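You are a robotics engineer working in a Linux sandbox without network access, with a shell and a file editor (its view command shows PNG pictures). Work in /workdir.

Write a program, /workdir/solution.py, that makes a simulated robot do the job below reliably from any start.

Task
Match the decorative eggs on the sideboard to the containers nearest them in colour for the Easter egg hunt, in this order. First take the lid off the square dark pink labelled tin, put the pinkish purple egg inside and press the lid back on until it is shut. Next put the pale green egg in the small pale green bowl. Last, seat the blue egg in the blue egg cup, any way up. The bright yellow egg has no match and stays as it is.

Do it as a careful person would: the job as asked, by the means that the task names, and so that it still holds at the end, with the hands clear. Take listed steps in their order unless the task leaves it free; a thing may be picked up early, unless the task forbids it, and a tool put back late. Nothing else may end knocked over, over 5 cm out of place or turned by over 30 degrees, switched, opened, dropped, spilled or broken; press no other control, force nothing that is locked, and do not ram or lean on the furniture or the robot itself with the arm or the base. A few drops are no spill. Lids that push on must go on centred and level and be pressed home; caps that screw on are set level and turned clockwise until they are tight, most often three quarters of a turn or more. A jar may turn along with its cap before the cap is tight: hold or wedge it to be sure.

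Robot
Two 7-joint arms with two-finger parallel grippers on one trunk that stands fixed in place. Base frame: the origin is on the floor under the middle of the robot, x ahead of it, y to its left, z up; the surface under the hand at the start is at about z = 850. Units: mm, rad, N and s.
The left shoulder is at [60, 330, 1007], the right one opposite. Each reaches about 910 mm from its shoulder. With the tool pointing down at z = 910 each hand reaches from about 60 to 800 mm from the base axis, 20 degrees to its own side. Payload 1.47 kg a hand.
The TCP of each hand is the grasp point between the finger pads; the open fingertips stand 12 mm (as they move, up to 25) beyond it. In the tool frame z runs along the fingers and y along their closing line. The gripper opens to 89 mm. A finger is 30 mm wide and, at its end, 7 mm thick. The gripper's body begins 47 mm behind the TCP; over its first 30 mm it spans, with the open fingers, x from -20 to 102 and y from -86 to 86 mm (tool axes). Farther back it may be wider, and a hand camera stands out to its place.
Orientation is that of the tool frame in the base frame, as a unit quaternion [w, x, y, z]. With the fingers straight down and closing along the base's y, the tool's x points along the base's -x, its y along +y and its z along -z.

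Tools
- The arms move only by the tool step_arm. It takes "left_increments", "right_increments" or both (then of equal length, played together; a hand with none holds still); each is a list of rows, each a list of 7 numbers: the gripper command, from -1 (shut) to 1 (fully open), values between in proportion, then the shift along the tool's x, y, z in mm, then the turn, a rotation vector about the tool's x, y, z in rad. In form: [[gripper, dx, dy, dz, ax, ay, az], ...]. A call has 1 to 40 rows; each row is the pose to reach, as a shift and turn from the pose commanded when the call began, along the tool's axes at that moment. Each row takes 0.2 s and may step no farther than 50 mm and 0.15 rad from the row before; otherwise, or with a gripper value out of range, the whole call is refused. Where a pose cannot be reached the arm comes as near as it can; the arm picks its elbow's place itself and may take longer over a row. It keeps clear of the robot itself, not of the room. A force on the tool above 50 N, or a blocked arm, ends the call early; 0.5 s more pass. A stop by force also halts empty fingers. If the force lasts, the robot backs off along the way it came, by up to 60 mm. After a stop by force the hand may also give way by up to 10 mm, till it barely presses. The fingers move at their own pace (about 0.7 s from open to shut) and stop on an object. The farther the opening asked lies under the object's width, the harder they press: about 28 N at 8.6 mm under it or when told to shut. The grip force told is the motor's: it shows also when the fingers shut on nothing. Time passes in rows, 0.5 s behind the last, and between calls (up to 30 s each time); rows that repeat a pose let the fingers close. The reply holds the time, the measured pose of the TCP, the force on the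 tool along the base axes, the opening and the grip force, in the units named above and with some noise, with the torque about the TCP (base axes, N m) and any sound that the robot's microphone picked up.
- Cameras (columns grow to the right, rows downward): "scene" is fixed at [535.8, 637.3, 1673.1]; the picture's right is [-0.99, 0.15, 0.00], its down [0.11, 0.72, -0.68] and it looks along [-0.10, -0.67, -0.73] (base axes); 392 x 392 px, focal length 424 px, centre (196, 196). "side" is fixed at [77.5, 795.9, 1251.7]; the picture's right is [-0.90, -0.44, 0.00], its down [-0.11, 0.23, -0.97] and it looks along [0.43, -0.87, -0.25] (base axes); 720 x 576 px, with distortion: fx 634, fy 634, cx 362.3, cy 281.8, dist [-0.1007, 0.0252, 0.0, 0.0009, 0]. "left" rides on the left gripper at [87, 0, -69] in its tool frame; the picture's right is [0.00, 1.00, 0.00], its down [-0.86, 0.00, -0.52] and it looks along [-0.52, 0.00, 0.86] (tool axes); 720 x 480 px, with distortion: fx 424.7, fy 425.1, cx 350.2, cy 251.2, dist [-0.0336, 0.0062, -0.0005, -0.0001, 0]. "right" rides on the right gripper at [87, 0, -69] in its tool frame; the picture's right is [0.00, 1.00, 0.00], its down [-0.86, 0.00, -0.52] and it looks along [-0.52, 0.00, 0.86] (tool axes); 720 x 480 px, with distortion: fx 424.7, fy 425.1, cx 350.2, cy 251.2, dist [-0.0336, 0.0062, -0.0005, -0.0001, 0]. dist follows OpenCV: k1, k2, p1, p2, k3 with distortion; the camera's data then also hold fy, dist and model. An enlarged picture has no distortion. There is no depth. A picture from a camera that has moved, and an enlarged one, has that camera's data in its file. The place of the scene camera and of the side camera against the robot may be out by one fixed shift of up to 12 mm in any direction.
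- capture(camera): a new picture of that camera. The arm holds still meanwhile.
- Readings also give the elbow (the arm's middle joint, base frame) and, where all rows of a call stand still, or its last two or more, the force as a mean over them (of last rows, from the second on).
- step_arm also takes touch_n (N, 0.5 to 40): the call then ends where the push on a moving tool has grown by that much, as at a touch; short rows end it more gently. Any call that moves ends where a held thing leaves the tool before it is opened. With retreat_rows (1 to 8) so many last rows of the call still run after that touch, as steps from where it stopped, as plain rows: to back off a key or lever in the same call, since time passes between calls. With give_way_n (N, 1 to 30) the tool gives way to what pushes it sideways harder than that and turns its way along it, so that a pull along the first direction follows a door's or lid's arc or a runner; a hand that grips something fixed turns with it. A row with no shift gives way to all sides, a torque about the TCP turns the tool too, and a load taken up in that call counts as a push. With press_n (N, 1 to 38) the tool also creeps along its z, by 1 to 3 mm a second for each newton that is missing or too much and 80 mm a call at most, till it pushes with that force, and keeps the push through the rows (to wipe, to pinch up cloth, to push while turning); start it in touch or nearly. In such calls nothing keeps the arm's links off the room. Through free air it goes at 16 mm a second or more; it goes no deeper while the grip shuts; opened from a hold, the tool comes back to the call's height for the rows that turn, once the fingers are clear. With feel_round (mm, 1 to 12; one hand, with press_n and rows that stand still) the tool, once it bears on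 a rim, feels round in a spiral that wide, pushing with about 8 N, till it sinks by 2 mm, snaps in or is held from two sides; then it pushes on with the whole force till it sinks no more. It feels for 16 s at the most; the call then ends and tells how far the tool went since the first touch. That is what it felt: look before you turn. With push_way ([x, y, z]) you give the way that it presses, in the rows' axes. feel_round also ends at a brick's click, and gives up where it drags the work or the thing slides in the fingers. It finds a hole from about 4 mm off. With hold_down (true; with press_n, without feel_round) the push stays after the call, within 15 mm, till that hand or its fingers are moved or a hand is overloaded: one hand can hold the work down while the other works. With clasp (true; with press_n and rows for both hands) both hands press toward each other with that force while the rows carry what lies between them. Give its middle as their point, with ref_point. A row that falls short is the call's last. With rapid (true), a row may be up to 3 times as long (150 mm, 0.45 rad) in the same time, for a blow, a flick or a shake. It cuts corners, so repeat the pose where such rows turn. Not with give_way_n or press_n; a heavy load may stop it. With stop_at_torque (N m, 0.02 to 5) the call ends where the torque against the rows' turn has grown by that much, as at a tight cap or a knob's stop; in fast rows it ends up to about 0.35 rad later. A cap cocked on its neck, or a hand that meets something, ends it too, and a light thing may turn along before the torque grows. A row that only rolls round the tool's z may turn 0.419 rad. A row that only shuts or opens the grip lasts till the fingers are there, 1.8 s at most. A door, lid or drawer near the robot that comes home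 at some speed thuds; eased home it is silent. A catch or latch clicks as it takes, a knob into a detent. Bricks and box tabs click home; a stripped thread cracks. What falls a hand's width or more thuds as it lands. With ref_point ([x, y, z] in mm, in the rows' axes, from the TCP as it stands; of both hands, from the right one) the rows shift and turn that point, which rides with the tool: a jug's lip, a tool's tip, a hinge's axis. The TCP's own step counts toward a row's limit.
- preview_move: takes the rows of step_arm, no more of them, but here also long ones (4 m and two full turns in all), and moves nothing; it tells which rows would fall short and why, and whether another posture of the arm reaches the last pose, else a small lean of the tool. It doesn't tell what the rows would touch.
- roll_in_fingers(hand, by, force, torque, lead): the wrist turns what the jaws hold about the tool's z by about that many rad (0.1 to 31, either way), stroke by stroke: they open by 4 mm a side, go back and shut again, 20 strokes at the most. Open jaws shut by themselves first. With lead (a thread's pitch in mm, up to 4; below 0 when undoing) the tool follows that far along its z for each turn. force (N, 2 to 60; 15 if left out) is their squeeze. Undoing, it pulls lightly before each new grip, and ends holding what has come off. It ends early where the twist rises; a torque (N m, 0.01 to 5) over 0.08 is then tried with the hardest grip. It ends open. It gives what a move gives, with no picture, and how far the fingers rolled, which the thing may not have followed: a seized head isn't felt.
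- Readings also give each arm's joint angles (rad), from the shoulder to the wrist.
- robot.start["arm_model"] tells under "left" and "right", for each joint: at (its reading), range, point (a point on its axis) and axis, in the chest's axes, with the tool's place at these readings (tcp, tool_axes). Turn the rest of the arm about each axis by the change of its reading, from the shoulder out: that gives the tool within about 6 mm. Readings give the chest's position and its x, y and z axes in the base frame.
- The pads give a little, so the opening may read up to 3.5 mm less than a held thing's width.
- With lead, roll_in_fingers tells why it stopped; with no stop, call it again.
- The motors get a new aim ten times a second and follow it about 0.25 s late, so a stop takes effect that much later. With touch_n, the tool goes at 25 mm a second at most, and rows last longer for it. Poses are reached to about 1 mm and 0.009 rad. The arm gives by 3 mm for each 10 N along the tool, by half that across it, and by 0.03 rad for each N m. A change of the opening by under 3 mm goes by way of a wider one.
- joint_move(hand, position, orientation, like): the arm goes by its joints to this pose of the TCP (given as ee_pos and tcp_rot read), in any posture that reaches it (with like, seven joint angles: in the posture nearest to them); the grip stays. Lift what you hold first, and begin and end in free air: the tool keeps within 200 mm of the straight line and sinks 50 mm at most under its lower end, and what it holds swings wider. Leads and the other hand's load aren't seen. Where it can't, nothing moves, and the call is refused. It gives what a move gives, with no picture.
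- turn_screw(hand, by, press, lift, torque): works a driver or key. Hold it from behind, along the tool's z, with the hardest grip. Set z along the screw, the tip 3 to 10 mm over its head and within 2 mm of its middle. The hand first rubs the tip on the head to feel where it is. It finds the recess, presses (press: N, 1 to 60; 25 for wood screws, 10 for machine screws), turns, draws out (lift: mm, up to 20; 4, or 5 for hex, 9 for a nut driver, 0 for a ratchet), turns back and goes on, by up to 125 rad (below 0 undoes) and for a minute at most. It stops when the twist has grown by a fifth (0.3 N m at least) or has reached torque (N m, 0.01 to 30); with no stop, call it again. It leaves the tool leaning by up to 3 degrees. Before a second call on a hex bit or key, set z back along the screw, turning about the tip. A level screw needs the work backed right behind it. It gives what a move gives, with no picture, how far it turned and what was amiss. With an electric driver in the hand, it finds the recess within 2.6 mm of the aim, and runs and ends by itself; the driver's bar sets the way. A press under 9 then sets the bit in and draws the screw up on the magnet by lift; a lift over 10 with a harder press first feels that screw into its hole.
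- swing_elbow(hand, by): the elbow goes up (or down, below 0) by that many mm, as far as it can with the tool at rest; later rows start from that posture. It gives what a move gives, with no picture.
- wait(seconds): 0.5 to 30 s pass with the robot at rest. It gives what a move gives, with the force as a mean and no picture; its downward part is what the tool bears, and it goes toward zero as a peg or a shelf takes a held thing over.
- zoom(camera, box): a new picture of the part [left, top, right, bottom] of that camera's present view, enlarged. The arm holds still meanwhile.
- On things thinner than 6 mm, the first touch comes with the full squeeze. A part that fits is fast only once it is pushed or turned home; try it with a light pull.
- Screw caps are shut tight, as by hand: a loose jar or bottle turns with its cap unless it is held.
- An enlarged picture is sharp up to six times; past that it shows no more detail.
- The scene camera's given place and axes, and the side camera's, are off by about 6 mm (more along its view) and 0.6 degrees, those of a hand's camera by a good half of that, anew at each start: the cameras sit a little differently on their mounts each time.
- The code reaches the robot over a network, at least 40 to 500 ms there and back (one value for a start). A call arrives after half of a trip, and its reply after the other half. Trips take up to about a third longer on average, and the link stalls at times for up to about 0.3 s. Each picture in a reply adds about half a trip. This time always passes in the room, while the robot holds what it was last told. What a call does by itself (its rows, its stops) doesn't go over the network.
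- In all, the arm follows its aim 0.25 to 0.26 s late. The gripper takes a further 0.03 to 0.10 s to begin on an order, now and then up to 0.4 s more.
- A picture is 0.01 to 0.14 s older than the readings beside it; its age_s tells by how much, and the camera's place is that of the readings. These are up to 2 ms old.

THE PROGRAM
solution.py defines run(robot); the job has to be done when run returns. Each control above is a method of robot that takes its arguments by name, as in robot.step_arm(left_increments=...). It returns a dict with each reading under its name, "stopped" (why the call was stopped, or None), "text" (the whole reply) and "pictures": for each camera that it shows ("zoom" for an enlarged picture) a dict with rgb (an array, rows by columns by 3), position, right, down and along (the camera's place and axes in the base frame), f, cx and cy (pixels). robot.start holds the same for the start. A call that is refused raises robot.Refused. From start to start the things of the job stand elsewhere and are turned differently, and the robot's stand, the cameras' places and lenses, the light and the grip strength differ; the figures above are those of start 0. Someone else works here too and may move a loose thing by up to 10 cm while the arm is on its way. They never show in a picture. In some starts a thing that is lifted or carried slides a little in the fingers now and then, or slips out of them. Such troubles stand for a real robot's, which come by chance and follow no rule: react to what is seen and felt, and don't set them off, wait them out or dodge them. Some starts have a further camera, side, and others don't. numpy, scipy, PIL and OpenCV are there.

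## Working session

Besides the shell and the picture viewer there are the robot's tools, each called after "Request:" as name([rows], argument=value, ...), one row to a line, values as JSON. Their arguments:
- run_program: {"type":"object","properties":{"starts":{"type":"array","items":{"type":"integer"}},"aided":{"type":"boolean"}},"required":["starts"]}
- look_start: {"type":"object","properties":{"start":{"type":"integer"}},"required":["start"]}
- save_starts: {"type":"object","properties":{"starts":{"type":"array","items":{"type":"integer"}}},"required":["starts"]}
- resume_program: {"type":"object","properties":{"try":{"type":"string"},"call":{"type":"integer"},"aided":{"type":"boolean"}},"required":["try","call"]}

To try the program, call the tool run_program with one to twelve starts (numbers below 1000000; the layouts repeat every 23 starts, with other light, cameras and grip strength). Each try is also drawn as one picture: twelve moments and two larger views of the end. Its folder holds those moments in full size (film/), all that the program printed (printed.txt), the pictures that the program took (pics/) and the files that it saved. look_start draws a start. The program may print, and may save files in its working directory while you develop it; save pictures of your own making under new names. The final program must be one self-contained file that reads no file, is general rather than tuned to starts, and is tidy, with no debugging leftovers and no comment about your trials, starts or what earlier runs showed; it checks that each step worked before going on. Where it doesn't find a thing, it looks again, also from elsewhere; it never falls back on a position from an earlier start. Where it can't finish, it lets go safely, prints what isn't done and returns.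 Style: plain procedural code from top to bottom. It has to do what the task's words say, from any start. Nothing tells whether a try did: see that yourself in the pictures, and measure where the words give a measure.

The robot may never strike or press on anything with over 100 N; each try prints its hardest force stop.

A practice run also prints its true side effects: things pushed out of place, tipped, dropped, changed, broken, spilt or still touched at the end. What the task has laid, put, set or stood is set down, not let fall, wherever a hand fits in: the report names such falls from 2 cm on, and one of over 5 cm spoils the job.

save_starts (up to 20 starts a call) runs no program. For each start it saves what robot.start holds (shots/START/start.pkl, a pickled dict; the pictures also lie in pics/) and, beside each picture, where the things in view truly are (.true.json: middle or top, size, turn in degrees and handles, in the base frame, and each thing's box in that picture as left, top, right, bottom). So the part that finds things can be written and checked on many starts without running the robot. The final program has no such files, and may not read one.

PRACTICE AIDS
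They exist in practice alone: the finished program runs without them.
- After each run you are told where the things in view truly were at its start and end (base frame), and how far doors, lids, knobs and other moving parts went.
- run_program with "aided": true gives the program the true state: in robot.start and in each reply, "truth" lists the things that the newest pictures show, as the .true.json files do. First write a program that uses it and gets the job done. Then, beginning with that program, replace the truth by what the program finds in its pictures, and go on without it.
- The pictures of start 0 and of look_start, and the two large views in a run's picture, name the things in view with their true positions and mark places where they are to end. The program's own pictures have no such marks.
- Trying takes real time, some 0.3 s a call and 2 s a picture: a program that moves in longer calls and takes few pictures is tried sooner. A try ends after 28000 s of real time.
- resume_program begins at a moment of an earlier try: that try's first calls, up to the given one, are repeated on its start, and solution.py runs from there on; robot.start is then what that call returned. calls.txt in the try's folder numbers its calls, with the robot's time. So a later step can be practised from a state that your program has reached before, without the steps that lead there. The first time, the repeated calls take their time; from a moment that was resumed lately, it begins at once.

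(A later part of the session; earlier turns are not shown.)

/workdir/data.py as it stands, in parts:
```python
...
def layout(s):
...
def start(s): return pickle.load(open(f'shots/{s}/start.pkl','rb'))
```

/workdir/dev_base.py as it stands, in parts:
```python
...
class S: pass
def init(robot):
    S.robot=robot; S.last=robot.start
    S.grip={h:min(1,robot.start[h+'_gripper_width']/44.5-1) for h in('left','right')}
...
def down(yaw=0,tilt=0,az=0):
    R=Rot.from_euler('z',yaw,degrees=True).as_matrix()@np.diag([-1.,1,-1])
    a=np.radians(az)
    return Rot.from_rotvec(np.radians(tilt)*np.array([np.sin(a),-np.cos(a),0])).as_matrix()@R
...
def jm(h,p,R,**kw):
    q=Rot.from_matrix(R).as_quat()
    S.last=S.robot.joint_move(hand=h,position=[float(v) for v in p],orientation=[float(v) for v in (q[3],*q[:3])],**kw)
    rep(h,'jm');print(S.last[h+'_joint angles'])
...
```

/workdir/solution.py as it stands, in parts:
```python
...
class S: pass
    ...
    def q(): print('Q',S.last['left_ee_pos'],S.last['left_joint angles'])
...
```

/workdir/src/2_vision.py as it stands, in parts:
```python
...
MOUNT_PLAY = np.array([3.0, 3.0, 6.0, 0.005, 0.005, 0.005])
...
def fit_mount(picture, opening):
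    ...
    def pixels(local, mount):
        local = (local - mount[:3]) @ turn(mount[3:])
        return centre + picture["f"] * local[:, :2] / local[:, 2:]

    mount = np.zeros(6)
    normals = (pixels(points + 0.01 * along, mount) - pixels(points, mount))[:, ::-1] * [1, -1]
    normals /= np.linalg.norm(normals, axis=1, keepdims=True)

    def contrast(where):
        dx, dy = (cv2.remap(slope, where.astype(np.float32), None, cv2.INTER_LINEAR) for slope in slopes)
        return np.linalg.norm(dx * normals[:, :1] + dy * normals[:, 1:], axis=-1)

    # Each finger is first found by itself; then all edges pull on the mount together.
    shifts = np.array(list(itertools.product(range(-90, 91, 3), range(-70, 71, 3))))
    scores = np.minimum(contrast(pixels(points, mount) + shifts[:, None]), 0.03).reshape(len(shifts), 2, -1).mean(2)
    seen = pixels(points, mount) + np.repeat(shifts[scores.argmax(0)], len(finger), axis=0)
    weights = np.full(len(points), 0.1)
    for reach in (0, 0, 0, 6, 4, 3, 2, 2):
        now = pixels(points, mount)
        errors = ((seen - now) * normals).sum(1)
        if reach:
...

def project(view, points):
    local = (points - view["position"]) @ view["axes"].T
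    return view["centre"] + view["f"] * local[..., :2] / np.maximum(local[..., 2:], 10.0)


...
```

```bash
cd /workdir; cat dev_base.py; echo -----; cat data.py; echo -----; cat fcal.py; echo -----; cat t_mount.py; echo -----; cat iktest.py; echo ----; cat mm.py; cat camutil.py
```

```text
import numpy as np, cv2, pickle, time
from scipy.spatial.transform import Rotation as Rot
np.set_printoptions(precision=2, suppress=True, linewidth=160)
class S: pass
def init(robot):
    S.robot=robot; S.last=robot.start
    S.grip={h:min(1,robot.start[h+'_gripper_width']/44.5-1) for h in('left','right')}
def pose(h):
    q=S.last[h+'_tcp_rot']
    return np.array(S.last[h+'_ee_pos'],float),Rot.from_quat([q[1],q[2],q[3],q[0]]).as_matrix()
def down(yaw=0,tilt=0,az=0):
    R=Rot.from_euler('z',yaw,degrees=True).as_matrix()@np.diag([-1.,1,-1])
    a=np.radians(az)
    return Rot.from_rotvec(np.radians(tilt)*np.array([np.sin(a),-np.cos(a),0])).as_matrix()@R
def rep(h,tag=''):
    r=S.last
    print(tag,h,'t',r['clock'],'p',r[h+'_ee_pos'],'F',r[h+'_contact_force'],'T',r[h+'_ft_torque'],'w',r[h+'_gripper_width'],'gf',r[h+'_grasp_force'],'stop',r['stopped'],[l for l in r['text'].split('\n') if not l.startswith(('left','right','clock','chest'))])
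def go(h,p=None,R=None,w=None,step=30,rstep=0.12,hold=0,tag='',**kw):
    p0,R0=pose(h)
    p=p0 if p is None else np.array(p,float); R=R0 if R is None else R
    if w is not None: S.grip[h]=float(np.clip(w/44.5-1,-1,1))
    d=R0.T@(p-p0); rv=Rot.from_matrix(R0.T@R).as_rotvec()
    n=int(max(1,np.ceil(np.linalg.norm(d)/step),np.ceil(np.linalg.norm(rv)/rstep)))
    n=min(n,40-hold)
    rows=[[S.grip[h],*(d*k/n),*(rv*k/n)] for k in range(1,n+1)]
    rows+=[rows[-1]]*hold
    S.last=S.robot.step_arm(**{h+'_increments':[[float(x) for x in r] for r in rows]},**kw)
    rep(h,tag)
    return S.last
def grip(h,w,n=3,tag='grip',**kw):
    S.grip[h]=float(np.clip(w/44.5-1,-1,1))
    S.last=S.robot.step_arm(**{h+'_increments':[[S.grip[h],0,0,0,0,0,0]]*n},**kw)
    rep(h,tag)
def cap(c):
    S.pic=S.robot.capture(camera=c); return S.pic['pictures'][c]
def truth(name,r=None):
    return [t for t in (r or S.robot.start)['truth'] if t['name']==name]
def frame(az,pitch):
    "tool z towards azimuth az, pitched down; camera on top"
    a,p=np.radians(az),np.radians(pitch)
    h=np.array([np.cos(a),np.sin(a),0]);u=np.array([0,0,1.])
    z=h*np.cos(p)-u*np.sin(p);x=h*np.sin(p)+u*np.cos(p)
    return np.column_stack([x,np.cross(z,x),z])
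def jm(h,p,R,**kw):
    q=Rot.from_matrix(R).as_quat()
    S.last=S.robot.joint_move(hand=h,position=[float(v) for v in p],orientation=[float(v) for v in (q[3],*q[:3])],**kw)
    rep(h,'jm');print(S.last[h+'_joint angles'])
def zoom_at(c,p,size):
    k=S.robot.start['pictures'][c] if c in('scene','side') else cap(c)
    d=np.array(p)-k['position'];z=d@k['along']
    u=k['cx']+k['f']*(d@k['right'])/z;v=k['cy']+k['f']*(d@k['down'])/z;r=k['f']*size/z/2
    H,W=k['rgb'].shape[:2]
    S.pic=S.robot.zoom(camera=c,box=[int(max(0,u-r)),int(max(0,v-r)),int(min(W,u+r)),int(min(H,v+r))])
def prev(h,p,R):
    p0,R0=pose(h)
    r=S.robot.preview_move(**{h+'_increments':[[S.grip[h],*map(float,R0.T@(p-p0)),*map(float,Rot.from_matrix(R0.T@R).as_rotvec())]]})
    print('preview',r)
def tr(name,near=None):
    r=truth(name,S.last)
    if near is not None: r=sorted(r,key=lambda t:np.linalg.norm(np.array(t['centre'])-near))[:1]
    for t in r: print('    ',name,t['centre'],t['yaw'],t['tilt'])
-----
import json,pickle,glob,numpy as np
def layout(s):
    th={}
    for k in range(s%23,120,23):
      for f in glob.glob(f'shots/{k}/pics/*.true.json'):
        for t in json.load(open(f))['things']:
            n=t['name']
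            if n=='decorative egg':
                n={37:'yellow',34:'green',38:'x'}[int(t['size'][0])]
                if n=='x': n='x%d'%t['centre'][0]
            th[n]=t
    xs=sorted(k for k in th if k[0]=='x')
    th['pink']=th.pop(xs[0]);th['blue']=th.pop(xs[1])
    o=np.array(th['pink']['centre'][:2])-[393,250]
    L={k:np.array(th[n]['centre'],float) for k,n in dict(pink='pink',blue='blue',green='green',cup='egg cup',bowl='small bowl',tin='tea tin').items()}
    L['yellow']=np.array([653+o[0],60+o[1],875.]);L['lamp']=np.array([528+o[0],-370+o[1],1060.]);L['teapot']=np.array([486+o[0],447+o[1],909.])
    L['yaw']=th['tea tin']['yaw'];L['off']=o;L['green_tilt']=th['green']['tilt'];L['green_yaw']=th['green']['yaw']
    return L
def start(s): return pickle.load(open(f'shots/{s}/start.pkl','rb'))
-----
import numpy as np,cv2
from scipy.spatial.transform import Rotation
from scipy.ndimage import map_coordinates
from data import *
LENS=np.array([86.6,0,-68.6]); AX=np.array([[0,1,0],[-.8563,0,-.5165],[-.5165,0,.8563]])
def fingertip(w): return np.sqrt(55**2-(w/2-9)**2)-30
# (x, y beyond the pad, z from the tip) from, to, count
EDGES=np.array([[[15,2,-1.27],[15,6,-1.27]],[[10,0,-1.26],[-11,0,-1.26]],[[-14.3,0,-5],[-14.3,0,-22]],[[15,7.65,-2],[15,7.65,-10]],[[9,13.1,-15],[9,13.1,-30]]],float)
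COUNT=[6,16,12,8,10]
def model(w):
    P=[];T=[];I=[]
    for side in(-1,1):
        for i,((a,b),n) in enumerate(zip(EDGES,COUNT)):
            P.append((np.linspace(a,b,n)+[0,w/2,fingertip(w)])*[1,side,1]);T.append(np.tile((b-a)*[1,side,1],(n,1)));I+=[i]*n
    return (np.vstack(P)-LENS)@AX.T,np.vstack(T)@AX.T,np.array(I)
def prep(k):
    K=np.array([[k['f'],0,k['cx']-.5],[0,k['fy'],k['cy']-.5],[0,0,1]]);K2=K.copy();K2[1,1]=k['f']
    return cv2.undistort(k['rgb'],K,k['dist'],None,K2),k['f'],K[:2,2]
def fit(k,w,ret=False):
    rgb,f,c=prep(k)
    L=np.log(cv2.GaussianBlur(rgb.astype(np.float32),(0,0),1.0)+15)
    gx=cv2.Sobel(L,-1,1,0,ksize=1)/2;gy=cv2.Sobel(L,-1,0,1,ksize=1)/2
    P,T,I=model(w)
    def px(P): return c+f*P[...,:2]/P[...,2:]
    def at(m): return px((P-m[:3])@Rotation.from_rotvec(m[3:]).as_matrix())
    t=px(P+.01*T)-px(P);n=np.c_[t[:,1],-t[:,0]];n/=np.linalg.norm(n,axis=1)[:,None]
    def strength(uv):
        uv=uv.astype(np.float32);s=uv.shape[:-1];uv=uv.reshape(-1,len(P),2)
        g=[cv2.remap(G,uv,None,cv2.INTER_LINEAR) for G in(gx,gy)]
        return np.linalg.norm(g[0]*n[:,:1]+g[1]*n[:,1:],axis=-1)
    r=np.arange(-10,10.1,.6);grid=np.stack(np.meshgrid(r,r,np.arange(-16,16.1,1.25)),-1).reshape(-1,3)
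    sc=np.minimum(strength(px(P-grid[:,None])),.04).mean(1)
    m=np.r_[grid[sc.argmax()],0,0,0]
    prior=np.array([3,3,3,.005,.005,.005])
    for reach in(4,3,2,2):
        d=np.arange(-reach,reach+.01,.1);uv=at(m)
        s=strength(uv+d[:,None,None]*n);j=s.argmax(0);e=d[j]
        wt=np.minimum(s.max(0)/.05,1)*(abs(e)<reach-.05)/(1+(e/(reach/3))**2)
        J=np.stack([((at(m+dm)-uv)*n).sum(1)/dm.sum() for dm in np.diag(prior*.01)],1)
        H=J.T@(J*wt[:,None])/1.0+np.diag(prior**-2.);m=m+np.linalg.solve(H,J.T@(wt*e)/1.0-m/prior**2)
    if ret: return m,e,wt,I,at(m),rgb,n
    return m
if __name__=='__main__':
    np.set_printoptions(precision=3,suppress=True,linewidth=150)
    D=[(s,h,start(s)) for s in range(100) for h in('left','right')]
    D=[(s,h,st['pictures'][h],st[h+'_gripper_width']) for s,h,st in D]
    for it in range(3):
        R=[fit(k,w,True) for s,h,k,w in D]
        M=np.array([r[0] for r in R]);E=np.array([r[1] for r in R]);W=np.array([r[2] for r in R]);I=R[0][3]
        print('mean',M.mean(0),'std',M.std(0),'max',abs(M).max(0),'wt',np.percentile(W.mean(1),[0,2,10,50]))
        # move the edges so that the mean mount is nominal
        P,T,_=model(88.8);k=D[0][2];f=k['f'];c=np.array([k['cx'],k['cy']])-.5;n=R[0][6]
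        seen=np.mean([r[4] for r in R],0)+np.nan_to_num((E*W).sum(0)/W.sum(0))[:,None]*n
        px=lambda P:c+f*P[...,:2]/P[...,2:]
        off=((seen-px(P))*n).sum(1)
        for i,axis in enumerate([2,2,0,1,1]):
            old=EDGES.copy();EDGES[i,:,axis]+=1;g=((px(model(88.8)[0])-px(P))*n).sum(1)[I==i];EDGES[:]=old
            dd=(g*off[I==i]).sum()/(g*g).sum();EDGES[i,:,axis]+=dd;print(i,round(dd,2),(off[I==i]-g*dd).round(1)[::3])
    print(EDGES.round(2).tolist())
    print([(D[i][0],D[i][1]) for i in np.argsort(W.mean(1))[:8]])
    from mont import mont
    ims=[]
    for i in np.argsort(W.mean(1))[:6]:
        im=cv2.resize((255*(R[i][5][:,:,::-1]/255.)**.6).astype(np.uint8),None,fx=1.3,fy=1.3)
        for u in R[i][4]: cv2.circle(im,(int(u[0]*1.3+.6),int(u[1]*1.3+.6)),1,(0,255,0),-1)
        ims.append(im[400:])
    cv2.imwrite('view/a.jpg',mont(ims,2))
-----
import numpy as np
exec(open('src/1_head.py').read()+open('src/2_vision.py').read())
from data import *
import time,pickle
R={};t=time.time()
for s in range(100):
    st=start(s)
    for h in HANDS: R[s,h]=fit_mount(st['pictures'][h],st[h+'_gripper_width'])
print((time.time()-t)/200)
pickle.dump(R,open('mounts.pkl','wb'))
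M=np.array([r[0] for r in R.values()]);print(M.mean(0).round(4),M.std(0).round(4),abs(M).max(0).round(4))
for k in sorted(R,key=lambda k:R[k][1])[:8]: print(k,R[k][0].round(3),R[k][1].round(2))
-----
from dev_base import *
from data import start
m={k:np.array(v) for k,v in start(0)['arm_model']['left'].items()}
def fk(q):
    R=np.eye(3);t=np.zeros(3);A=[];P=[]
    for i in range(7):
        A.append(R@m['axis'][i]);P.append(R@m['point'][i]+t)
        R=R@Rot.from_rotvec(m['axis'][i]*(q[i]-m['at'][i])).as_matrix();t=P[-1]-R@m['point'][i]
    return R@m['tcp']+t,R@m['tool_axes'].T,np.array(A),np.array(P)
def track(q,p1,R1,k,W,ref,n=30):
    p0,R0,_,_=fk(q);rv=Rot.from_matrix(R0.T@R1).as_rotvec();p1=np.array(p1)-[0,0,1007]
    for s in np.linspace(0,1,n+1)[1:]:
        pt=p0+(p1-p0)*s;Rt=R0@Rot.from_rotvec(rv*s).as_matrix()
        for it in range(4):
            p,R,A,P=fk(q);J=np.vstack([np.cross(A,p-P).T/300,A.T]);e=np.r_[(pt-p)/300,Rot.from_matrix(Rt@R.T).as_rotvec()]
            Ji=np.diag(W)@J.T@np.linalg.inv(J@np.diag(W)@J.T+1e-4*np.eye(6))
            q=q+Ji@e+(np.eye(7)-Ji@J)@(ref-q)*k*(it==0)
    return q
seq=[([400,150,1150],down(90),[0.574,-0.279,-0.072,1.801,-0.019,1.62,-1.059]),([330,60,930],frame(-18,10),[1.422,-0.398,-0.215,3.014,-2.115,1.161,2.651]),([420,60,960],frame(36,10),[1.382,0.244,-0.195,2.222,-1.239,1.557,2.475]),([400,100,1100],frame(0,20),[1.388,-0.766,-0.312,2.686,-1.578,1.152,1.834]),([400,60,1060],frame(-75,-10),[1.88,-1.735,-1.522,2.417,-3.081,-0.152,1.47]),([450,170,1050],frame(-90,50),[2.239,-0.449,-1.967,1.669,-2.84,-1.154,1.667]),([463,162,881],frame(-90,45),[2.379,-0.709,-2.246,1.888,-2.78,-0.799,1.307])]
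for k in(0,.02):
    q=m['at'];print('k',k)
    for p,R,qt in seq:
        qp=track(q,p,R,k,np.ones(7),m['at']);print((qp-qt).round(2),(fk(qp)[3][3]-fk(qt)[3][3]).round(0),fk(qt)[3][3].round(0),(fk(qt)[0]+[0,0,1007]-p).round(1));q=np.array(qt)
----
import sys,cv2,glob
from mont import mont
# usage: mm.py out cols width files...
fs=[f for a in sys.argv[4:] for f in sorted(glob.glob(a))]
ims=[]
for f in fs:
    im=cv2.imread(f); cv2.putText(im,f.split('/')[-1][:-4],(5,22),0,0.7,(0,255,255),2); ims.append(im)
cv2.imwrite('view/'+sys.argv[1]+'.jpg',mont(ims,int(sys.argv[2]),int(sys.argv[3])),[1,90])
import json,cv2,numpy as np
def load(f):
    c=json.load(open(f.replace('.png','.json')))
    c={k:(np.array(v,float) if isinstance(v,list) else v) for k,v in c.items()}
    c['rgb']=cv2.imread(f)[:,:,::-1].copy(); return c
def proj(c,P):
    d=np.asarray(P,float)-c['position'];z=d@c['along'];x=d@c['right']/z;y=d@c['down']/z
    if 'dist' in c:
        k1,k2,p1,p2,k3=c['dist'];r=x*x+y*y;s=1+k1*r+k2*r*r+k3*r**3
        x,y=x*s+2*p1*x*y+p2*(r+2*x*x),y*s+p1*(r+2*y*y)+2*p2*x*y
    return np.stack([c['cx']+c['f']*x,c['cy']+c.get('fy',c['f'])*y],-1)
def rect(c,o,a,b,ra,rb,k=3,grid=20,gam=0.6):
    A,B=np.meshgrid(np.arange(ra[0],ra[1],1/k),np.arange(rb[0],rb[1],1/k))
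    uv=proj(c,np.array(o)+A[...,None]*np.array(a)+B[...,None]*np.array(b)).astype(np.float32)
    im=cv2.remap(c['rgb'][:,:,::-1].copy(),uv[...,0],uv[...,1],cv2.INTER_CUBIC)
    im=(255*(im/255.)**gam).astype(np.uint8)
    if grid:
      for v in range(-1000,1500,grid):
        if ra[0]<=v<ra[1]: x=int((v-ra[0])*k);im[:,x]=im[:,x]//2+np.array([0,127,0],np.uint8);cv2.putText(im,str(v),(x+1,10),0,.35,(0,255,255))
        if rb[0]<=v<rb[1]: y=int((v-rb[0])*k);im[y]=im[y]//2+np.array([0,127,0],np.uint8);cv2.putText(im,str(v),(0,y-1),0,.35,(0,255,255))
    return im
```

```bash
cd /workdir; python3 mm.py a 2 800 'start0/pics/000_*.png'; cat mont.py; ls runs runs/*/ | head -80; python3 - <<'E'
from data import *
np.set_printoptions(precision=0,suppress=True,linewidth=200)
for s in range(23):
    L=layout(s);st=start(s)
    print(s,'off',L['off'],'tin',L['tin'][:2],round(L['yaw']),'green',L['green'],'cup',L['cup'][:2],'bowl',L['bowl'][:2],'L',np.array(st['left_ee_pos']),'R',np.array(st['right_ee_pos']))
E
```

```text
import pickle,sys,cv2,numpy as np
def mont(ims,cols,w=None):
    if w: ims=[cv2.resize(i,(w,int(i.shape[0]*w/i.shape[1])),interpolation=cv2.INTER_AREA) for i in ims]
    H=max(i.shape[0] for i in ims);W=max(i.shape[1] for i in ims)
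    rows=(len(ims)+cols-1)//cols
    o=np.zeros((rows*H,cols*W,3),np.uint8)
    for k,i in enumerate(ims): o[k//cols*H:k//cols*H+i.shape[0],k%cols*W:k%cols*W+i.shape[1]]=i
    return o
if __name__=='__main__':
    cam=sys.argv[1];a,b=int(sys.argv[2]),int(sys.argv[3]);cols=int(sys.argv[4]);w=int(sys.argv[5])
    ims=[]
    for s in range(a,b):
        st=pickle.load(open(f'shots/{s}/start.pkl','rb'))
        im=st['pictures'][cam]['rgb'][:,:,::-1].copy()
        cv2.putText(im,str(s),(5,25),0,0.9,(0,255,255),2)
        ims.append(im)
    cv2.imwrite(f'view/m_{cam}_{a}.png',mont(ims,cols,w))
runs:
003_start0
004_start0
005_start0
006_start0
007_start0
011_start0

runs/003_start0/:
calls.txt
film.png
printed.txt
solution.py

runs/004_start0/:
calls.txt
film.png
printed.txt
solution.py

runs/005_start0/:
calls.txt
film.png
printed.txt
solution.py

runs/006_start0/:
calls.txt
film.png
printed.txt
solution.py

runs/007_start0/:
calls.txt
film.png
printed.txt
solution.py

runs/011_start0/:
calls.txt
film
film.png
pics
printed.txt
solution.py
0 off [0. 0.] tin [ 396. -119.] 10 green [ 633. -181.  872.] cup [622. -32.] bowl [625. 211.] L [ 364.  145. 1255.] R [ 364. -144. 1203.]
1 off [0. 0.] tin [372. -86.] -179 green [ 590. -170.  872.] cup [557. -31.] bowl [607. 184.] L [ 286.  144. 1275.] R [ 302. -109. 1266.]
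2 off [ -50. -100.] tin [ 564. -181.] 112 green [ 667. -141.  866.] cup [319.  -2.] bowl [562.  95.] L [ 318.   36. 1154.] R [ 314. -234. 1254.]
3 off [-50. -50.] tin [ 346. -154.] -83 green [498. -67. 872.] cup [ 478. -156.] bowl [579. 138.] L [ 375.  112. 1188.] R [ 351. -173. 1224.]
4 off [  50. -100.] tin [ 449. -229.] -3 green [ 607. -220.  872.] cup [615. -59.] bowl [695.  88.] L [ 315.   58. 1260.] R [ 320. -225. 1182.]
5 off [50.  0.] tin [513. -62.] -98 green [ 619. -167.  872.] cup [617.  76.] bowl [729. 201.] L [ 356.  163. 1197.] R [ 368. -132. 1202.]
6 off [ 50. -50.] tin [ 461. -211.] -119 green [ 558. -201.  872.] cup [408. 102.] bowl [718. 140.] L [ 307.   93. 1253.] R [ 350. -176. 1175.]
7 off [  50. -100.] tin [ 455. -215.] 126 green [ 687. -216.  872.] cup [432.  49.] bowl [653.  96.] L [ 315.   56. 1265.] R [ 345. -185. 1253.]
8 off [ 50. -50.] tin [ 461. -202.] -143 green [640. -67. 872.] cup [397. 118.] bowl [646. 139.] L [ 358.  158. 1236.] R [ 343. -189. 1244.]
9 off [0. 0.] tin [ 352. -153.] -117 green [ 507. -207.  872.] cup [527. -33.] bowl [618. 175.] L [ 376.  110. 1218.] R [ 344. -186. 1204.]
10 off [  0. -50.] tin [ 405. -115.] -58 green [ 561. -249.  872.] cup [ 544. -114.] bowl [637. 148.] L [ 381.   91. 1182.] R [ 333. -206. 1257.]
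11 off [50.  0.] tin [ 479. -124.] -163 green [ 629. -172.  872.] cup [608.   2.] bowl [691. 191.] L [ 366.  139. 1242.] R [ 295. -126. 1274.]
12 off [  0. -50.] tin [ 346. -211.] -139 green [ 497. -222.  872.] cup [374.  78.] bowl [592. 143.] L [ 373.  120. 1209.] R [ 330. -210. 1212.]
13 off [  0. -50.] tin [ 339. -198.] -96 green [ 485. -124.  872.] cup [601. -64.] bowl [641. 136.] L [ 306.   94. 1276.] R [ 328. -214. 1272.]
14 off [  50. -100.] tin [ 474. -214.] -5 green [ 620. -133.  872.] cup [386. -45.] bowl [643.  87.] L [ 382.   89. 1227.] R [ 316. -230. 1283.]
15 off [   0. -100.] tin [ 365. -206.] 111 green [574. -71. 872.] cup [341. -95.] bowl [586.  66.] L [ 316.   53. 1254.] R [ 349. -177. 1222.]
16 off [   0. -100.] tin [ 406. -268.] 7 green [571. -66. 872.] cup [352.  60.] bowl [646.  82.] L [ 372.  122. 1210.] R [ 351. -173. 1222.]
17 off [-50. -50.] tin [ 322. -199.] -127 green [576. -78. 872.] cup [272.  12.] bowl [630. 123.] L [ 363.  148. 1208.] R [ 336. -202. 1213.]
18 off [  0. -50.] tin [ 416. -147.] -110 green [ 547. -213.  872.] cup [545. -10.] bowl [596. 120.] L [ 368.  134. 1243.] R [ 338. -198. 1272.]
19 off [-50. -50.] tin [ 407. -115.] 69 green [ 567. -221.  872.] cup [293.  -8.] bowl [543. 170.] L [ 361.  152. 1227.] R [ 356. -163. 1246.]
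20 off [  0. -50.] tin [ 372. -190.] 28 green [582. -16. 872.] cup [327.  86.] bowl [610. 157.] L [ 373.  120. 1201.] R [ 355. -165. 1240.]
21 off [  0. -50.] tin [ 381. -122.] -82 green [493. -38. 872.] cup [ 336. -243.] bowl [660. 133.] L [ 369.  130. 1250.] R [ 347. -181. 1187.]
22 off [ 50. -50.] tin [ 477. -136.] 66 green [ 600. -182.  872.] cup [539. -25.] bowl [684. 158.] L [ 304.  103. 1282.] R [ 363. -147. 1194.]
```

View /workdir/view/a.jpg

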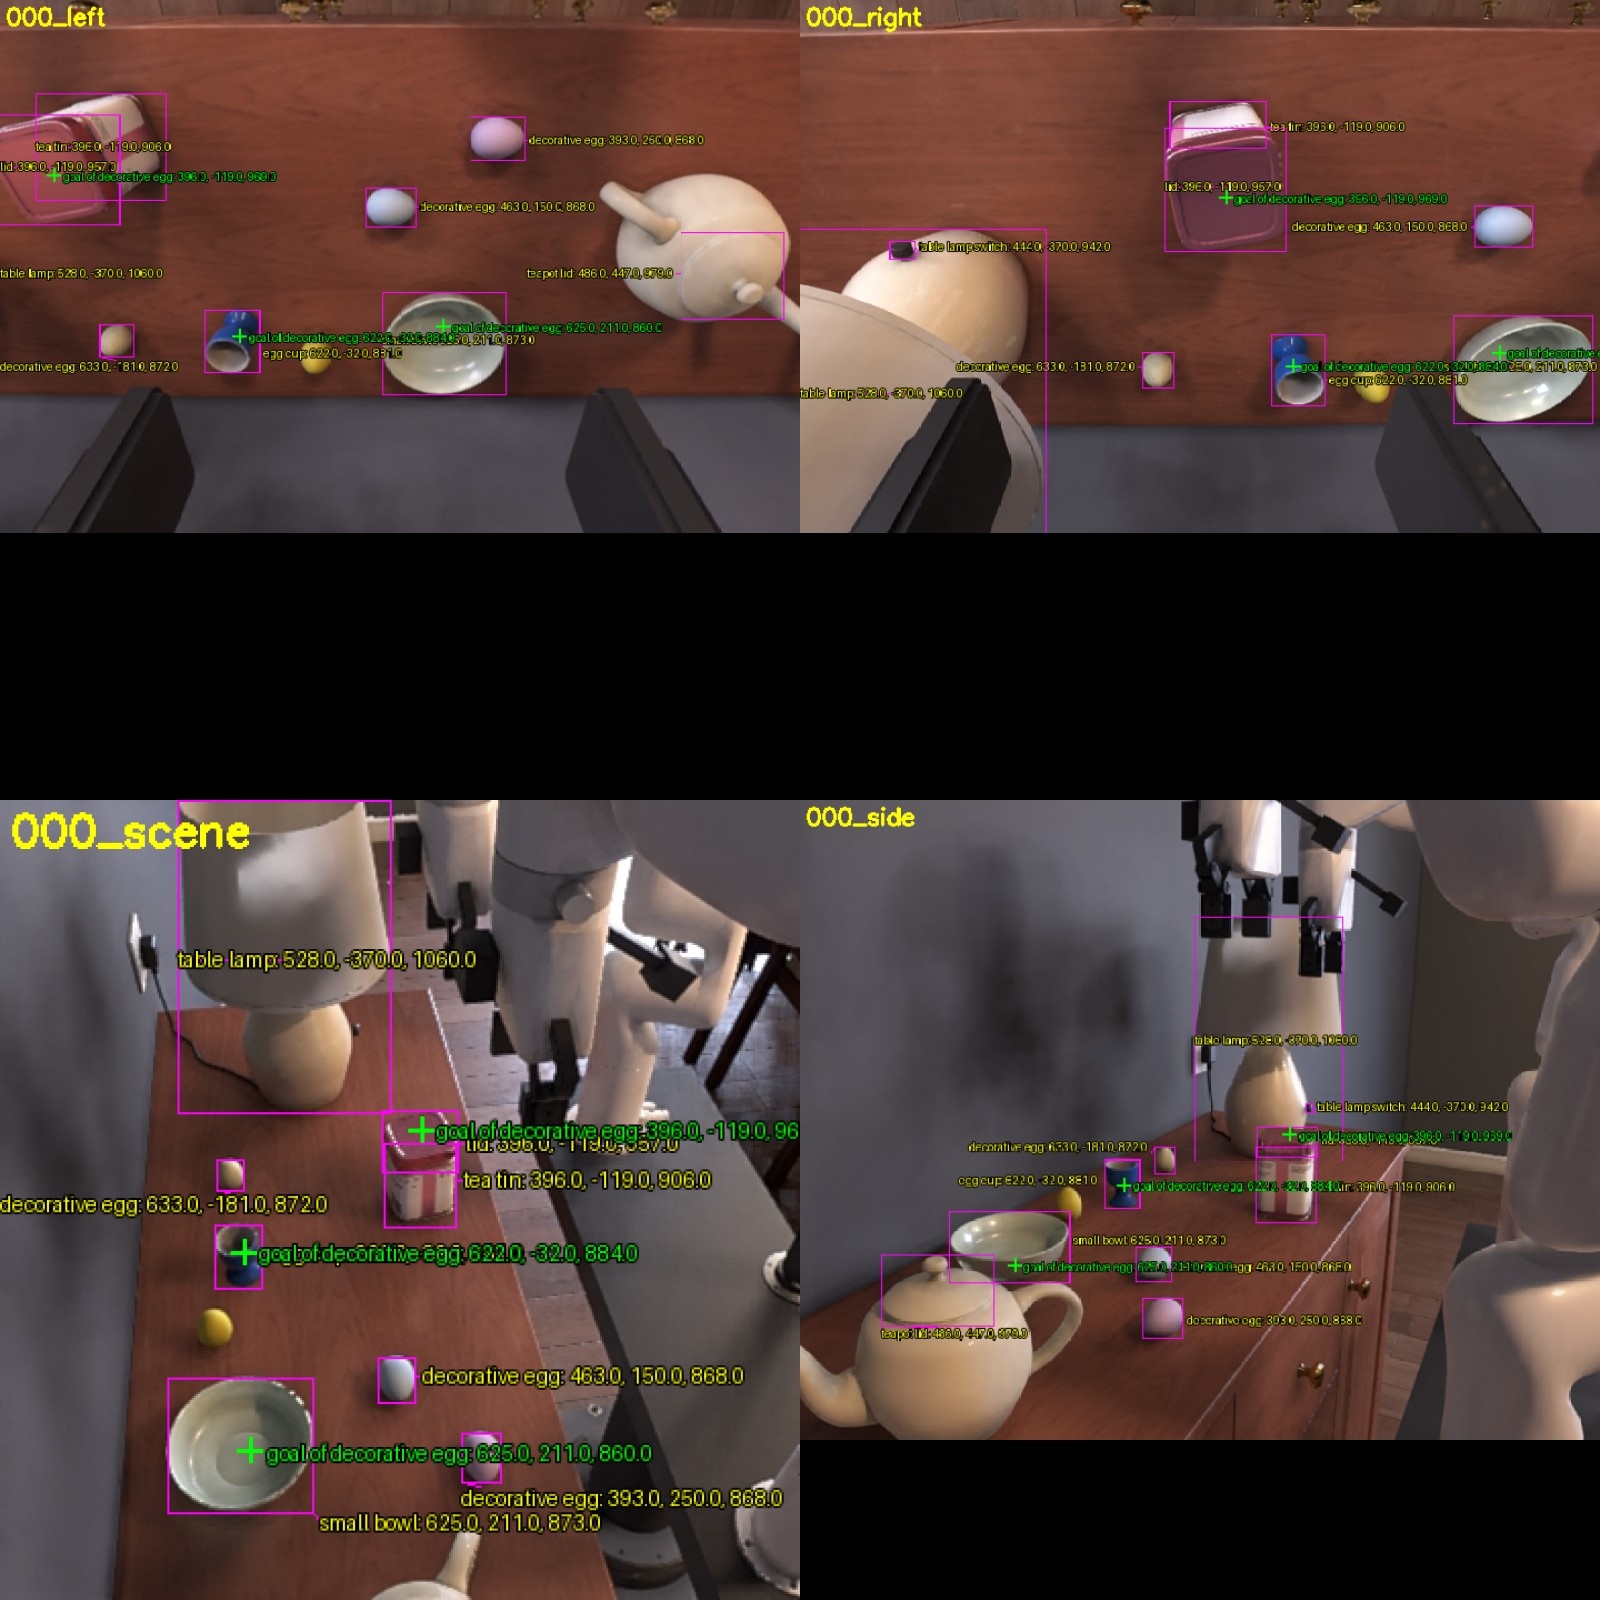

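```bash
cd /workdir; python3 - <<'E'
s=open('src/2_vision.py').read()
a=s.index("    # Each finger is first found by itself")
b=s.index("def project(view")
s=s[:a]+'''    across = np.arange(-10, 10.1, 0.6)
    shifts = np.array(list(itertools.product(np.arange(-22, 22.1, 1.25), across, across)))[:, ::-1]
    scores = []
    for part in np.array_split(shifts, 10):
        local = points - part[:, None]
        scores.extend(np.minimum(contrast(centre + picture["f"] * local[..., :2] / local[..., 2:]), 0.04).mean(1))
    mount[:3] = shifts[np.argmax(scores)]
    for reach in (4, 3, 2, 2):
        now = pixels(points, mount)
        offsets = np.arange(-reach, reach + 0.01, 0.1)
        strength = contrast(now + offsets[:, None, None] * normals)
        errors = offsets[strength.argmax(0)]
        weights = np.minimum(strength.max(0) / 0.05, 1) / (1 + (3 * errors / reach) ** 2)
        jacobian = np.column_stack([((pixels(points, mount + step) - now) * normals).sum(1) / step.sum()
                                    for step in np.diag(MOUNT_PLAY / 100)])
        stiffness = jacobian.T @ (jacobian * weights[:, None]) + np.diag(MOUNT_PLAY ** -2)
        mount = mount + np.linalg.solve(stiffness, jacobian.T @ (weights * errors) - mount / MOUNT_PLAY ** 2)
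    return mount, weights.reshape(2, -1).mean(1).min()


'''+s[b:]
open('src/2_vision.py','w').write(s)
E
python3 t_mount.py; python3 - <<'E'
from data import *
st=start(0)
print(st.keys())
for h in('left','right'):
    for k,v in st['arm_model'][h].items(): print(h,k,np.array(v).round(3).tolist())
print(st['text'])
E
```

```text
0.3599845087528229
[ 0.0142  0.0552 -0.0921  0.0001  0.0007  0.0008] [2.1756e+00 1.9329e+00 4.2354e+00 1.7000e-03 1.8000e-03 3.5000e-03] [5.97570e+00 5.74660e+00 1.84409e+01 4.20000e-03 5.10000e-03 1.16000e-02]
(32, 'right') [-2.7730e+00 -1.2300e-01  1.8441e+01 -3.0000e-03  1.0000e-03  9.0000e-03] 0.63
(79, 'left') [ 5.380e-01 -5.224e+00  7.340e+00  3.000e-03  3.000e-03  2.000e-03] 0.64
(85, 'right') [-6.230e-01 -1.510e+00  7.185e+00 -1.000e-03  4.000e-03  0.000e+00] 0.65
(2, 'left') [-2.392e+00 -3.421e+00  1.780e+00  1.000e-03  0.000e+00  6.000e-03] 0.65
(68, 'left') [-1.440e+00 -2.539e+00  3.355e+00  3.000e-03  0.000e+00 -6.000e-03] 0.65
(37, 'right') [ 1.350e+00 -2.590e-01  7.315e+00 -0.000e+00  2.000e-03 -3.000e-03] 0.66
(16, 'right') [ 1.543e+00 -9.290e-01 -2.913e+00 -1.000e-03  4.000e-03  3.000e-03] 0.68
(13, 'right') [ 2.7060e+00 -1.6380e+00  1.0486e+01 -1.0000e-03  3.0000e-03  5.0000e-03] 0.68
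dict_keys(['stopped', 'text', 'clock', 'left_ee_pos', 'left_tcp_rot', 'left_contact_force', 'left_ft_torque', 'left_gripper_width', 'left_grasp_force', 'left_joint angles', 'left_elbow', 'right_ee_pos', 'right_tcp_rot', 'right_contact_force', 'right_ft_torque', 'right_gripper_width', 'right_grasp_force', 'right_joint angles', 'right_elbow', 'chest position', 'chest axes', 'pictures', 'arm_model'])
left at [0.809, -0.221, -0.202, 1.412, -0.047, 1.945, -2.548]
left range [[-3.054, 3.054], [-2.025, 2.059], [-3.054, 3.054], [-0.052, 3.159], [-3.054, 3.054], [-1.658, 3.107], [-3.054, 3.054]]
left point [[60.0, 330.0, 0.0], [60.0, 330.0, 0.0], [15.7, 376.5, 285.9], [57.9, 347.4, 297.1], [300.5, 187.8, 494.6], [300.5, 187.8, 494.6], [363.5, 145.2, 397.6]]
left axis [[0.0, 0.0, -1.0], [0.724, 0.69, 0.0], [0.151, -0.158, -0.976], [0.574, 0.818, -0.044], [-0.771, 0.521, -0.366], [0.56, 0.828, 0.0], [-0.0, 0.0, 1.0]]Traceback (most recent call last):
  File "<stdin>", line 5, in <module>
numpy._core._exceptions._UFuncOutputCastingError: Cannot cast ufunc 'multiply' output from dtype('float64') to dtype('bool') with casting rule 'same_kind'
```

```bash
cd /workdir; python3 - <<'E'
from data import *
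st=start(0)
for h in('left','right'):
    for k,v in st['arm_model'][h].items(): print(h,k,v)
print(st['text'])
print([ (s,start(s)['chest position'],start(s)['arm_model']['left']['point'][0]) for s in range(0,23,4)])
E
cat exp.py; cat runs/011_start0/printed.txt | cut -c1-250 | head -40
```

```text
left at [0.80896, -0.22096, -0.20193, 1.41215, -0.0473, 1.94534, -2.54766]
left range [[-3.05433, 3.05433], [-2.02458, 2.05949], [-3.05433, 3.05433], [-0.05236, 3.15905], [-3.05433, 3.05433], [-1.65806, 3.10669], [-3.05433, 3.05433]]
left point [[60.0, 330.0, 0.0], [60.0, 330.0, 0.0], [15.7, 376.5, 285.9], [57.9, 347.4, 297.1], [300.5, 187.8, 494.6], [300.5, 187.8, 494.6], [363.5, 145.2, 397.6]]
left axis [[0.0, 0.0, -1.0], [0.7235, 0.6903, 0.0], [0.1513, -0.1585, -0.9757], [0.5738, 0.8178, -0.0439], [-0.7709, 0.5212, -0.3661], [0.5601, 0.8284, 0.0001], [-0.0003, 0.0001, 1.0]]
left slides [False, False, False, False, False, False, False]
left tcp [363.6, 145.2, 247.8]
left tool_axes [[-1.0, 0.0006, -0.0003], [0.0006, 1.0, -0.0001], [0.0003, -0.0001, -1.0]]
right at [1.14389, -0.34662, -0.4311, 1.65998, -0.14626, 1.79647, -2.4384]
right range [[-3.05433, 3.05433], [-2.02458, 2.05949], [-3.05433, 3.05433], [-0.05236, 3.15905], [-3.05433, 3.05433], [-1.65806, 3.10669], [-3.05433, 3.05433]]
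right point [[60.0, -330.0, 0.0], [60.0, -330.0, 0.0], [18.8, -420.6, 275.6], [57.3, -388.8, 291.8], [306.3, -192.8, 443.1], [306.3, -192.8, 443.1], [364.3, -143.7, 346.1]]
right axis [[0.0, 0.0, 1.0], [-0.9103, 0.414, 0.0], [-0.1406, -0.3092, 0.9405], [-0.6642, 0.7339, 0.1419], [0.7438, 0.6299, 0.2237], [-0.6463, 0.7631, 0.0], [0.0, -0.0001, -1.0]]
right slides [False, False, False, False, False, False, False]
right tcp [364.3, -143.7, 196.3]
right tool_axes [[-1.0, 0.0005, 0.0], [0.0005, 1.0, -0.0001], [0.0, -0.0001, -1.0]]
clock: 0.0
left_ee_pos: [363.6, 145.2, 1254.8]
left_tcp_rot: [0.0, 0.001, 1.0, 0.0]
left_contact_force: [0.4, -0.3, 0.0]
left_ft_torque: [0.01, -0.04, -0.02]
left_gripper_width: 88.8
left_grasp_force: 0.1
left_joint angles: [0.808, -0.222, -0.202, 1.412, -0.047, 1.946, -2.548]
left_elbow: [56.4, 349.0, 1307.1]
right_ee_pos: [364.2, -143.9, 1203.4]
right_tcp_rot: [0.0, 0.001, 1.0, 0.0]
right_contact_force: [1.2, -0.2, -0.2]
right_ft_torque: [-0.03, 0.02, -0.02]
right_gripper_width: 88.3
right_grasp_force: 0.1
right_joint angles: [1.143, -0.347, -0.431, 1.66, -0.147, 1.796, -2.438]
right_elbow: [57.1, -390.0, 1299.9]
chest position: [0.1, -0.2, 1007.0]
chest axes: [[1.0, -0.0004, 0.0], [0.0004, 1.0, 0.0], [0.0, 0.0, 1.0]]
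[(0, [0.1, -0.2, 1007.0], [60.0, 330.0, 0.0]), (4, [-0.0, -0.1, 1006.9], [60.0, 330.0, 0.0]), (8, [-0.1, -0.0, 1007.1], [60.0, 330.0, 0.0]), (12, [-0.1, 0.1, 1007.1], [60.0, 330.0, 0.0]), (16, [-0.0, 0.0, 1006.9], [60.0, 330.0, 0.0]), (20, [-0.1, -0.1, 1007.1], [60.0, 330.0, 0.0])]
def run(robot):
    init(robot);U=np.array([0,0,1.])
    def q(): print('Q',S.last['left_ee_pos'],S.last['left_joint angles'])
    go('right',[250,-200,1200]);
    go('left',[400,150,1150],down(90));q()
    go('left',[330,60,930],frame(-18,10));q();cap('left');zoom_at('left',[622,-32,881],110);zoom_at('left',[633,-181,872],90)
    go('left',[420,60,960],frame(36,10));q();cap('left');zoom_at('left',[625,211,873],190)
    go('left',[400,100,1100],frame(0,20));q()
    go('left',[400,60,1060],frame(-75,-10));q();cap('left')
    go('left',[450,170,1050],frame(-90,50),w=62);q()
    egg=np.array([463,150,868.]);R=frame(-90,45);p=egg-R[:,2]*17+U
    go('left',p+[0,40,60],R);cap('left');go('left',p,R,step=10,hold=2);q();cap('left');grip('left',20);cap('left')
    go('left',p+U*130,R);q()
    cup=np.array([622,-32,881.]);R=frame(-140,127);p=cup*[1,1,0]+U*930-R[:,2]*17
    go('left',p+U*60,R);q();cap('left')
    go('left',p+U*15,R);q();cap('left');zoom_at('side',cup+U*30,150)
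    go('left',p-U*15,R,step=2,touch_n=2);q();cap('left');zoom_at('side',cup+U*30,150)
    go('left',pose('left')[0]+U*2,R)
    grip('left',46);cap('left');zoom_at('side',cup+U*30,150);tr('decorative egg',cup)
    go('left',p+U*90,R,w=55);cap('left');tr('decorative egg',cup);tr('egg cup')
    egg=np.array([633,-181,872.]);R=frame(-40,62);p=egg-R[:,2]*14
    go('left',p+U*110-R[:,2]*30,R,w=60);q();cap('left')
    go('left',p+U*25-R[:,2]*25,R);q();cap('left')
    go('left',p,R,step=10,hold=2);q();grip('left',15);cap('left')
    go('left',p+U*110-R[:,2]*20,R);q()
    b=np.array([625,211,873.]);R=frame(-10,80)
    go('left',b+U*110,R);q();cap('left')
    go('left',b+U*40,R);cap('left')
    go('left',b+U*0,R,step=3,touch_n=2);q();cap('left')
    grip('left',50);tr('decorative egg',b)
    go('left',b+U*110,R);q();cap('left');tr('decorative egg',b)
    go('left',[450,150,1100],down(100));q();cap('left')
 right t 1.7 p [249.3, -199.9, 1199.7] F [-0.6, 0.2, 0.3] T [-0.04, 0.01, -0.03] w 88.3 gf 0.0 stop None []
 left t 5.3 p [399.4, 150.4, 1150.5] F [-0.3, -0.4, -0.3] T [-0.03, 0.02, 0.02] w 88.8 gf 0.1 stop None []
Q [399.4, 150.4, 1150.5] [0.574, -0.279, -0.072, 1.801, -0.019, 1.62, -1.059]
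 left t 10.4 p [329.9, 60.5, 929.1] F [0.6, 0.1, 0.0] T [-0.02, 0.0, -0.02] w 88.8 gf 0.0 stop None []
Q [329.9, 60.5, 929.1] [1.422, -0.398, -0.215, 3.014, -2.115, 1.161, 2.651]
 left t 14.8 p [419.9, 59.2, 960.2] F [0.1, 0.3, 0.3] T [-0.02, 0.02, 0.02] w 88.8 gf 0.0 stop None []
Q [419.9, 59.2, 960.2] [1.382, 0.244, -0.195, 2.222, -1.239, 1.557, 2.475]
 left t 18.2 p [400.0, 100.7, 1100.0] F [0.4, -0.3, -0.2] T [0.0, 0.0, 0.01] w 88.8 gf 0.0 stop None []
Q [400.0, 100.7, 1100.0] [1.388, -0.766, -0.312, 2.686, -1.578, 1.152, 1.834]
 left t 21.6 p [400.3, 59.5, 1060.1] F [0.4, 0.4, -0.7] T [0.0, 0.03, -0.02] w 88.8 gf 0.1 stop None []
Q [400.3, 59.5, 1060.1] [1.88, -1.735, -1.522, 2.417, -3.081, -0.152, 1.47]
 left t 24.5 p [450.4, 170.6, 1050.4] F [-0.1, -0.7, 0.4] T [-0.01, 0.01, 0.0] w 61.9 gf 0.1 stop None []
Q [450.4, 170.6, 1050.4] [2.239, -0.449, -1.967, 1.669, -2.84, -1.154, 1.667]
 left t 26.1 p [462.8, 201.2, 941.4] F [0.4, -0.1, -0.3] T [0.05, 0.02, -0.05] w 61.9 gf 0.1 stop None []
 left t 29.3 p [463.8, 163.3, 880.7] F [-0.1, 0.3, 0.3] T [-0.01, 0.01, 0.0] w 61.9 gf 0.1 stop None []
Q [463.8, 163.3, 880.7] [2.379, -0.709, -2.246, 1.888, -2.78, -0.799, 1.307]
grip left t 31.5 p [463.8, 163.3, 880.8] F [0.2, 0.1, 0.2] T [-0.01, 0.02, 0.0] w 37.5 gf 27.5 stop None []
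 left t 33.6 p [462.4, 161.2, 1012.0] F [-0.4, -0.7, 0.2] T [0.0, -0.04, -0.01] w 37.5 gf 27.6 stop None []
Q [462.4, 161.2, 1012.0] [2.347, -0.473, -2.166, 1.74, -2.693, -1.072, 1.473]
 left t 35.4 p [506.8, 104.3, 1008.4] F [-0.2, 0.1, 0.1] T [0.03, 0.0, -0.02] w 37.5 gf 28.0 stop None []
Q [506.8, 104.3, 1008.4] [3.035, -0.538, -2.531, 1.304, -3.081, -1.189, 1.695]
 left t 36.8 p [506.8, 104.4, 1008.4] F [-0.4, 0.8, -0.9] T [-0.06, 0.0, 0.03] w 37.5 gf 28.6 stop None []
Q [506.8, 104.4, 1008.4] [3.035, -0.538, -2.529, 1.302, -3.081, -1.189, 1.695]
 left t 38.6 p [506.4, 103.5, 1007.6] F [0.5, 0.5, 0.6] T [0.0, 0.02, 0.01] w 37.5 gf 28.2 stop None []
Q [506.4, 103.5, 1007.6] [3.046, -0.527, -2.543, 1.314, -3.081, -1.178, 1.693]
 left t 40.3 p [505.8, 104.4, 1007.7] F [-0.7, 0.1, 0.0] T [0.0, 0.04, -0.01] w 37.5 gf 28.2 stop None []
grip left t 41.9 p [505.8, 104.5, 1007.7] F [0.5, 0.0, -0.3] T [-0.01, 0.01, 0.03] w 46.3 gf 0.1 stop None ['heard: thud']
     decorative egg [653.0, 60.0, 875.0] 180.0 0
 left t 43.7 p [505.8, 104.5, 1007.7] F [-0.9, 0.4, 0.1] T [0.0, 0.01, 0.01] w 55.2 gf 0.0 stop None []
     decorative egg [653.0, 60.0, 875.0] 180.0 0
     egg cup [622.0, -32.0, 881.0] -142.0 0
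 left t 45.6 p [507.8, 97.5, 1007.5] F [0.0, -0.3, 0.5] T [-0.02, -0.03, 0.03] w 60.3 gf 0.0 stop None []
Q [507.8, 97.5, 1007.5] [3.051, -0.518, -2.543, 1.325, -3.075, -1.152, 1.721]
 left t 47.1 p [509.5, 90.1, 1004.1] F [-0.2, 0.4, 0.3] T [0.04, 0.01, 0.01] w 60.3 gf 0.1 stop None []
Q [509.5, 90.1, 1004.1] [3.056, -0.518, -2.545, 1.335, -3.065, -1.124, 1.754]
 left t 48.7 p [512.5, 83.2, 1000.7] F [-1.0, -0.9, 1.0] T [0.02, 0.0, -0.04] w 60.3 gf 0.1 stop None []
Q [512.5, 83.2, 1000.7] [3.063, -0.522, -2.548, 1.34, -3.054, -1.096, 1.784]
grip left t 50.4 p [512.4, 83.3, 1000.8] F [0.3, 1.2, -0.6] T [0.01, -0.04, -0.02] w 14.7 gf 0.1 stop None []
 left t 51.8 p [513.0, 80.5, 1000.3] F [0.2, 0.2, -1.0] T [0.0, 0.01, 0.03] w 14.7 gf 0.1 stop None []
Q [513.0, 80.5, 1000.3] [3.067, -0.518, -2.55, 1.347, -3.051, -1.084, 1.805]
```

```bash
cd /workdir; cat > exp.py <<'E'
def fk(m,q):
    R=np.eye(3);t=np.zeros(3);A=[];P=[]
    for i in range(7):
        A.append(R@m['axis'][i]);P.append(R@m['point'][i]+t)
        R=R@Rot.from_rotvec(m['axis'][i]*(q[i]-m['at'][i])).as_matrix();t=P[-1]-R@m['point'][i]
    return R@m['tcp']+t+[0,0,1007],R@m['tool_axes'].T
def run(robot):
    init(robot)
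    M={h:{k:np.array(v) for k,v in robot.start['arm_model'][h].items()} for h in('left','right')}
    def tj(h,p,R,**kw):
        try:
            jm(h,p,R,**kw);print(S.last['text'].split('\n')[0])
        except robot.Refused as e: print('REFUSED',h,p,e)
    def tq(h,q):
        p,R=fk(M[h],np.array(q));print('want',q,p);tj(h,p,R,like=[float(v) for v in q])
    tq('left',[0.574,-0.279,-0.072,1.801,-0.019,1.62,-1.059])
    tq('left',[1.1,-0.279,-0.6,1.801,-0.019,1.62,-1.059])
    tq('left',[0.574,-0.279,-0.072,1.801,-0.019,1.62,2.8])
    tq('left',[1.388,-0.766,-0.312,2.686,-1.578,1.152,1.834])
    tq('left',[0.574,-0.279,-0.072,1.801,-0.019,1.62,-1.059])
    tj('right',[520,-100,1100],down(0))
    tj('right',[520,-640,1100],down(0))
    tj('right',[528,-370,1150],down(0))
    tj('left',[486,447,1100],down(0))
    tj('left',[486,447,930],down(0))
E
cat dev_base.py exp.py > solution.py
```

```text
(no output)
```

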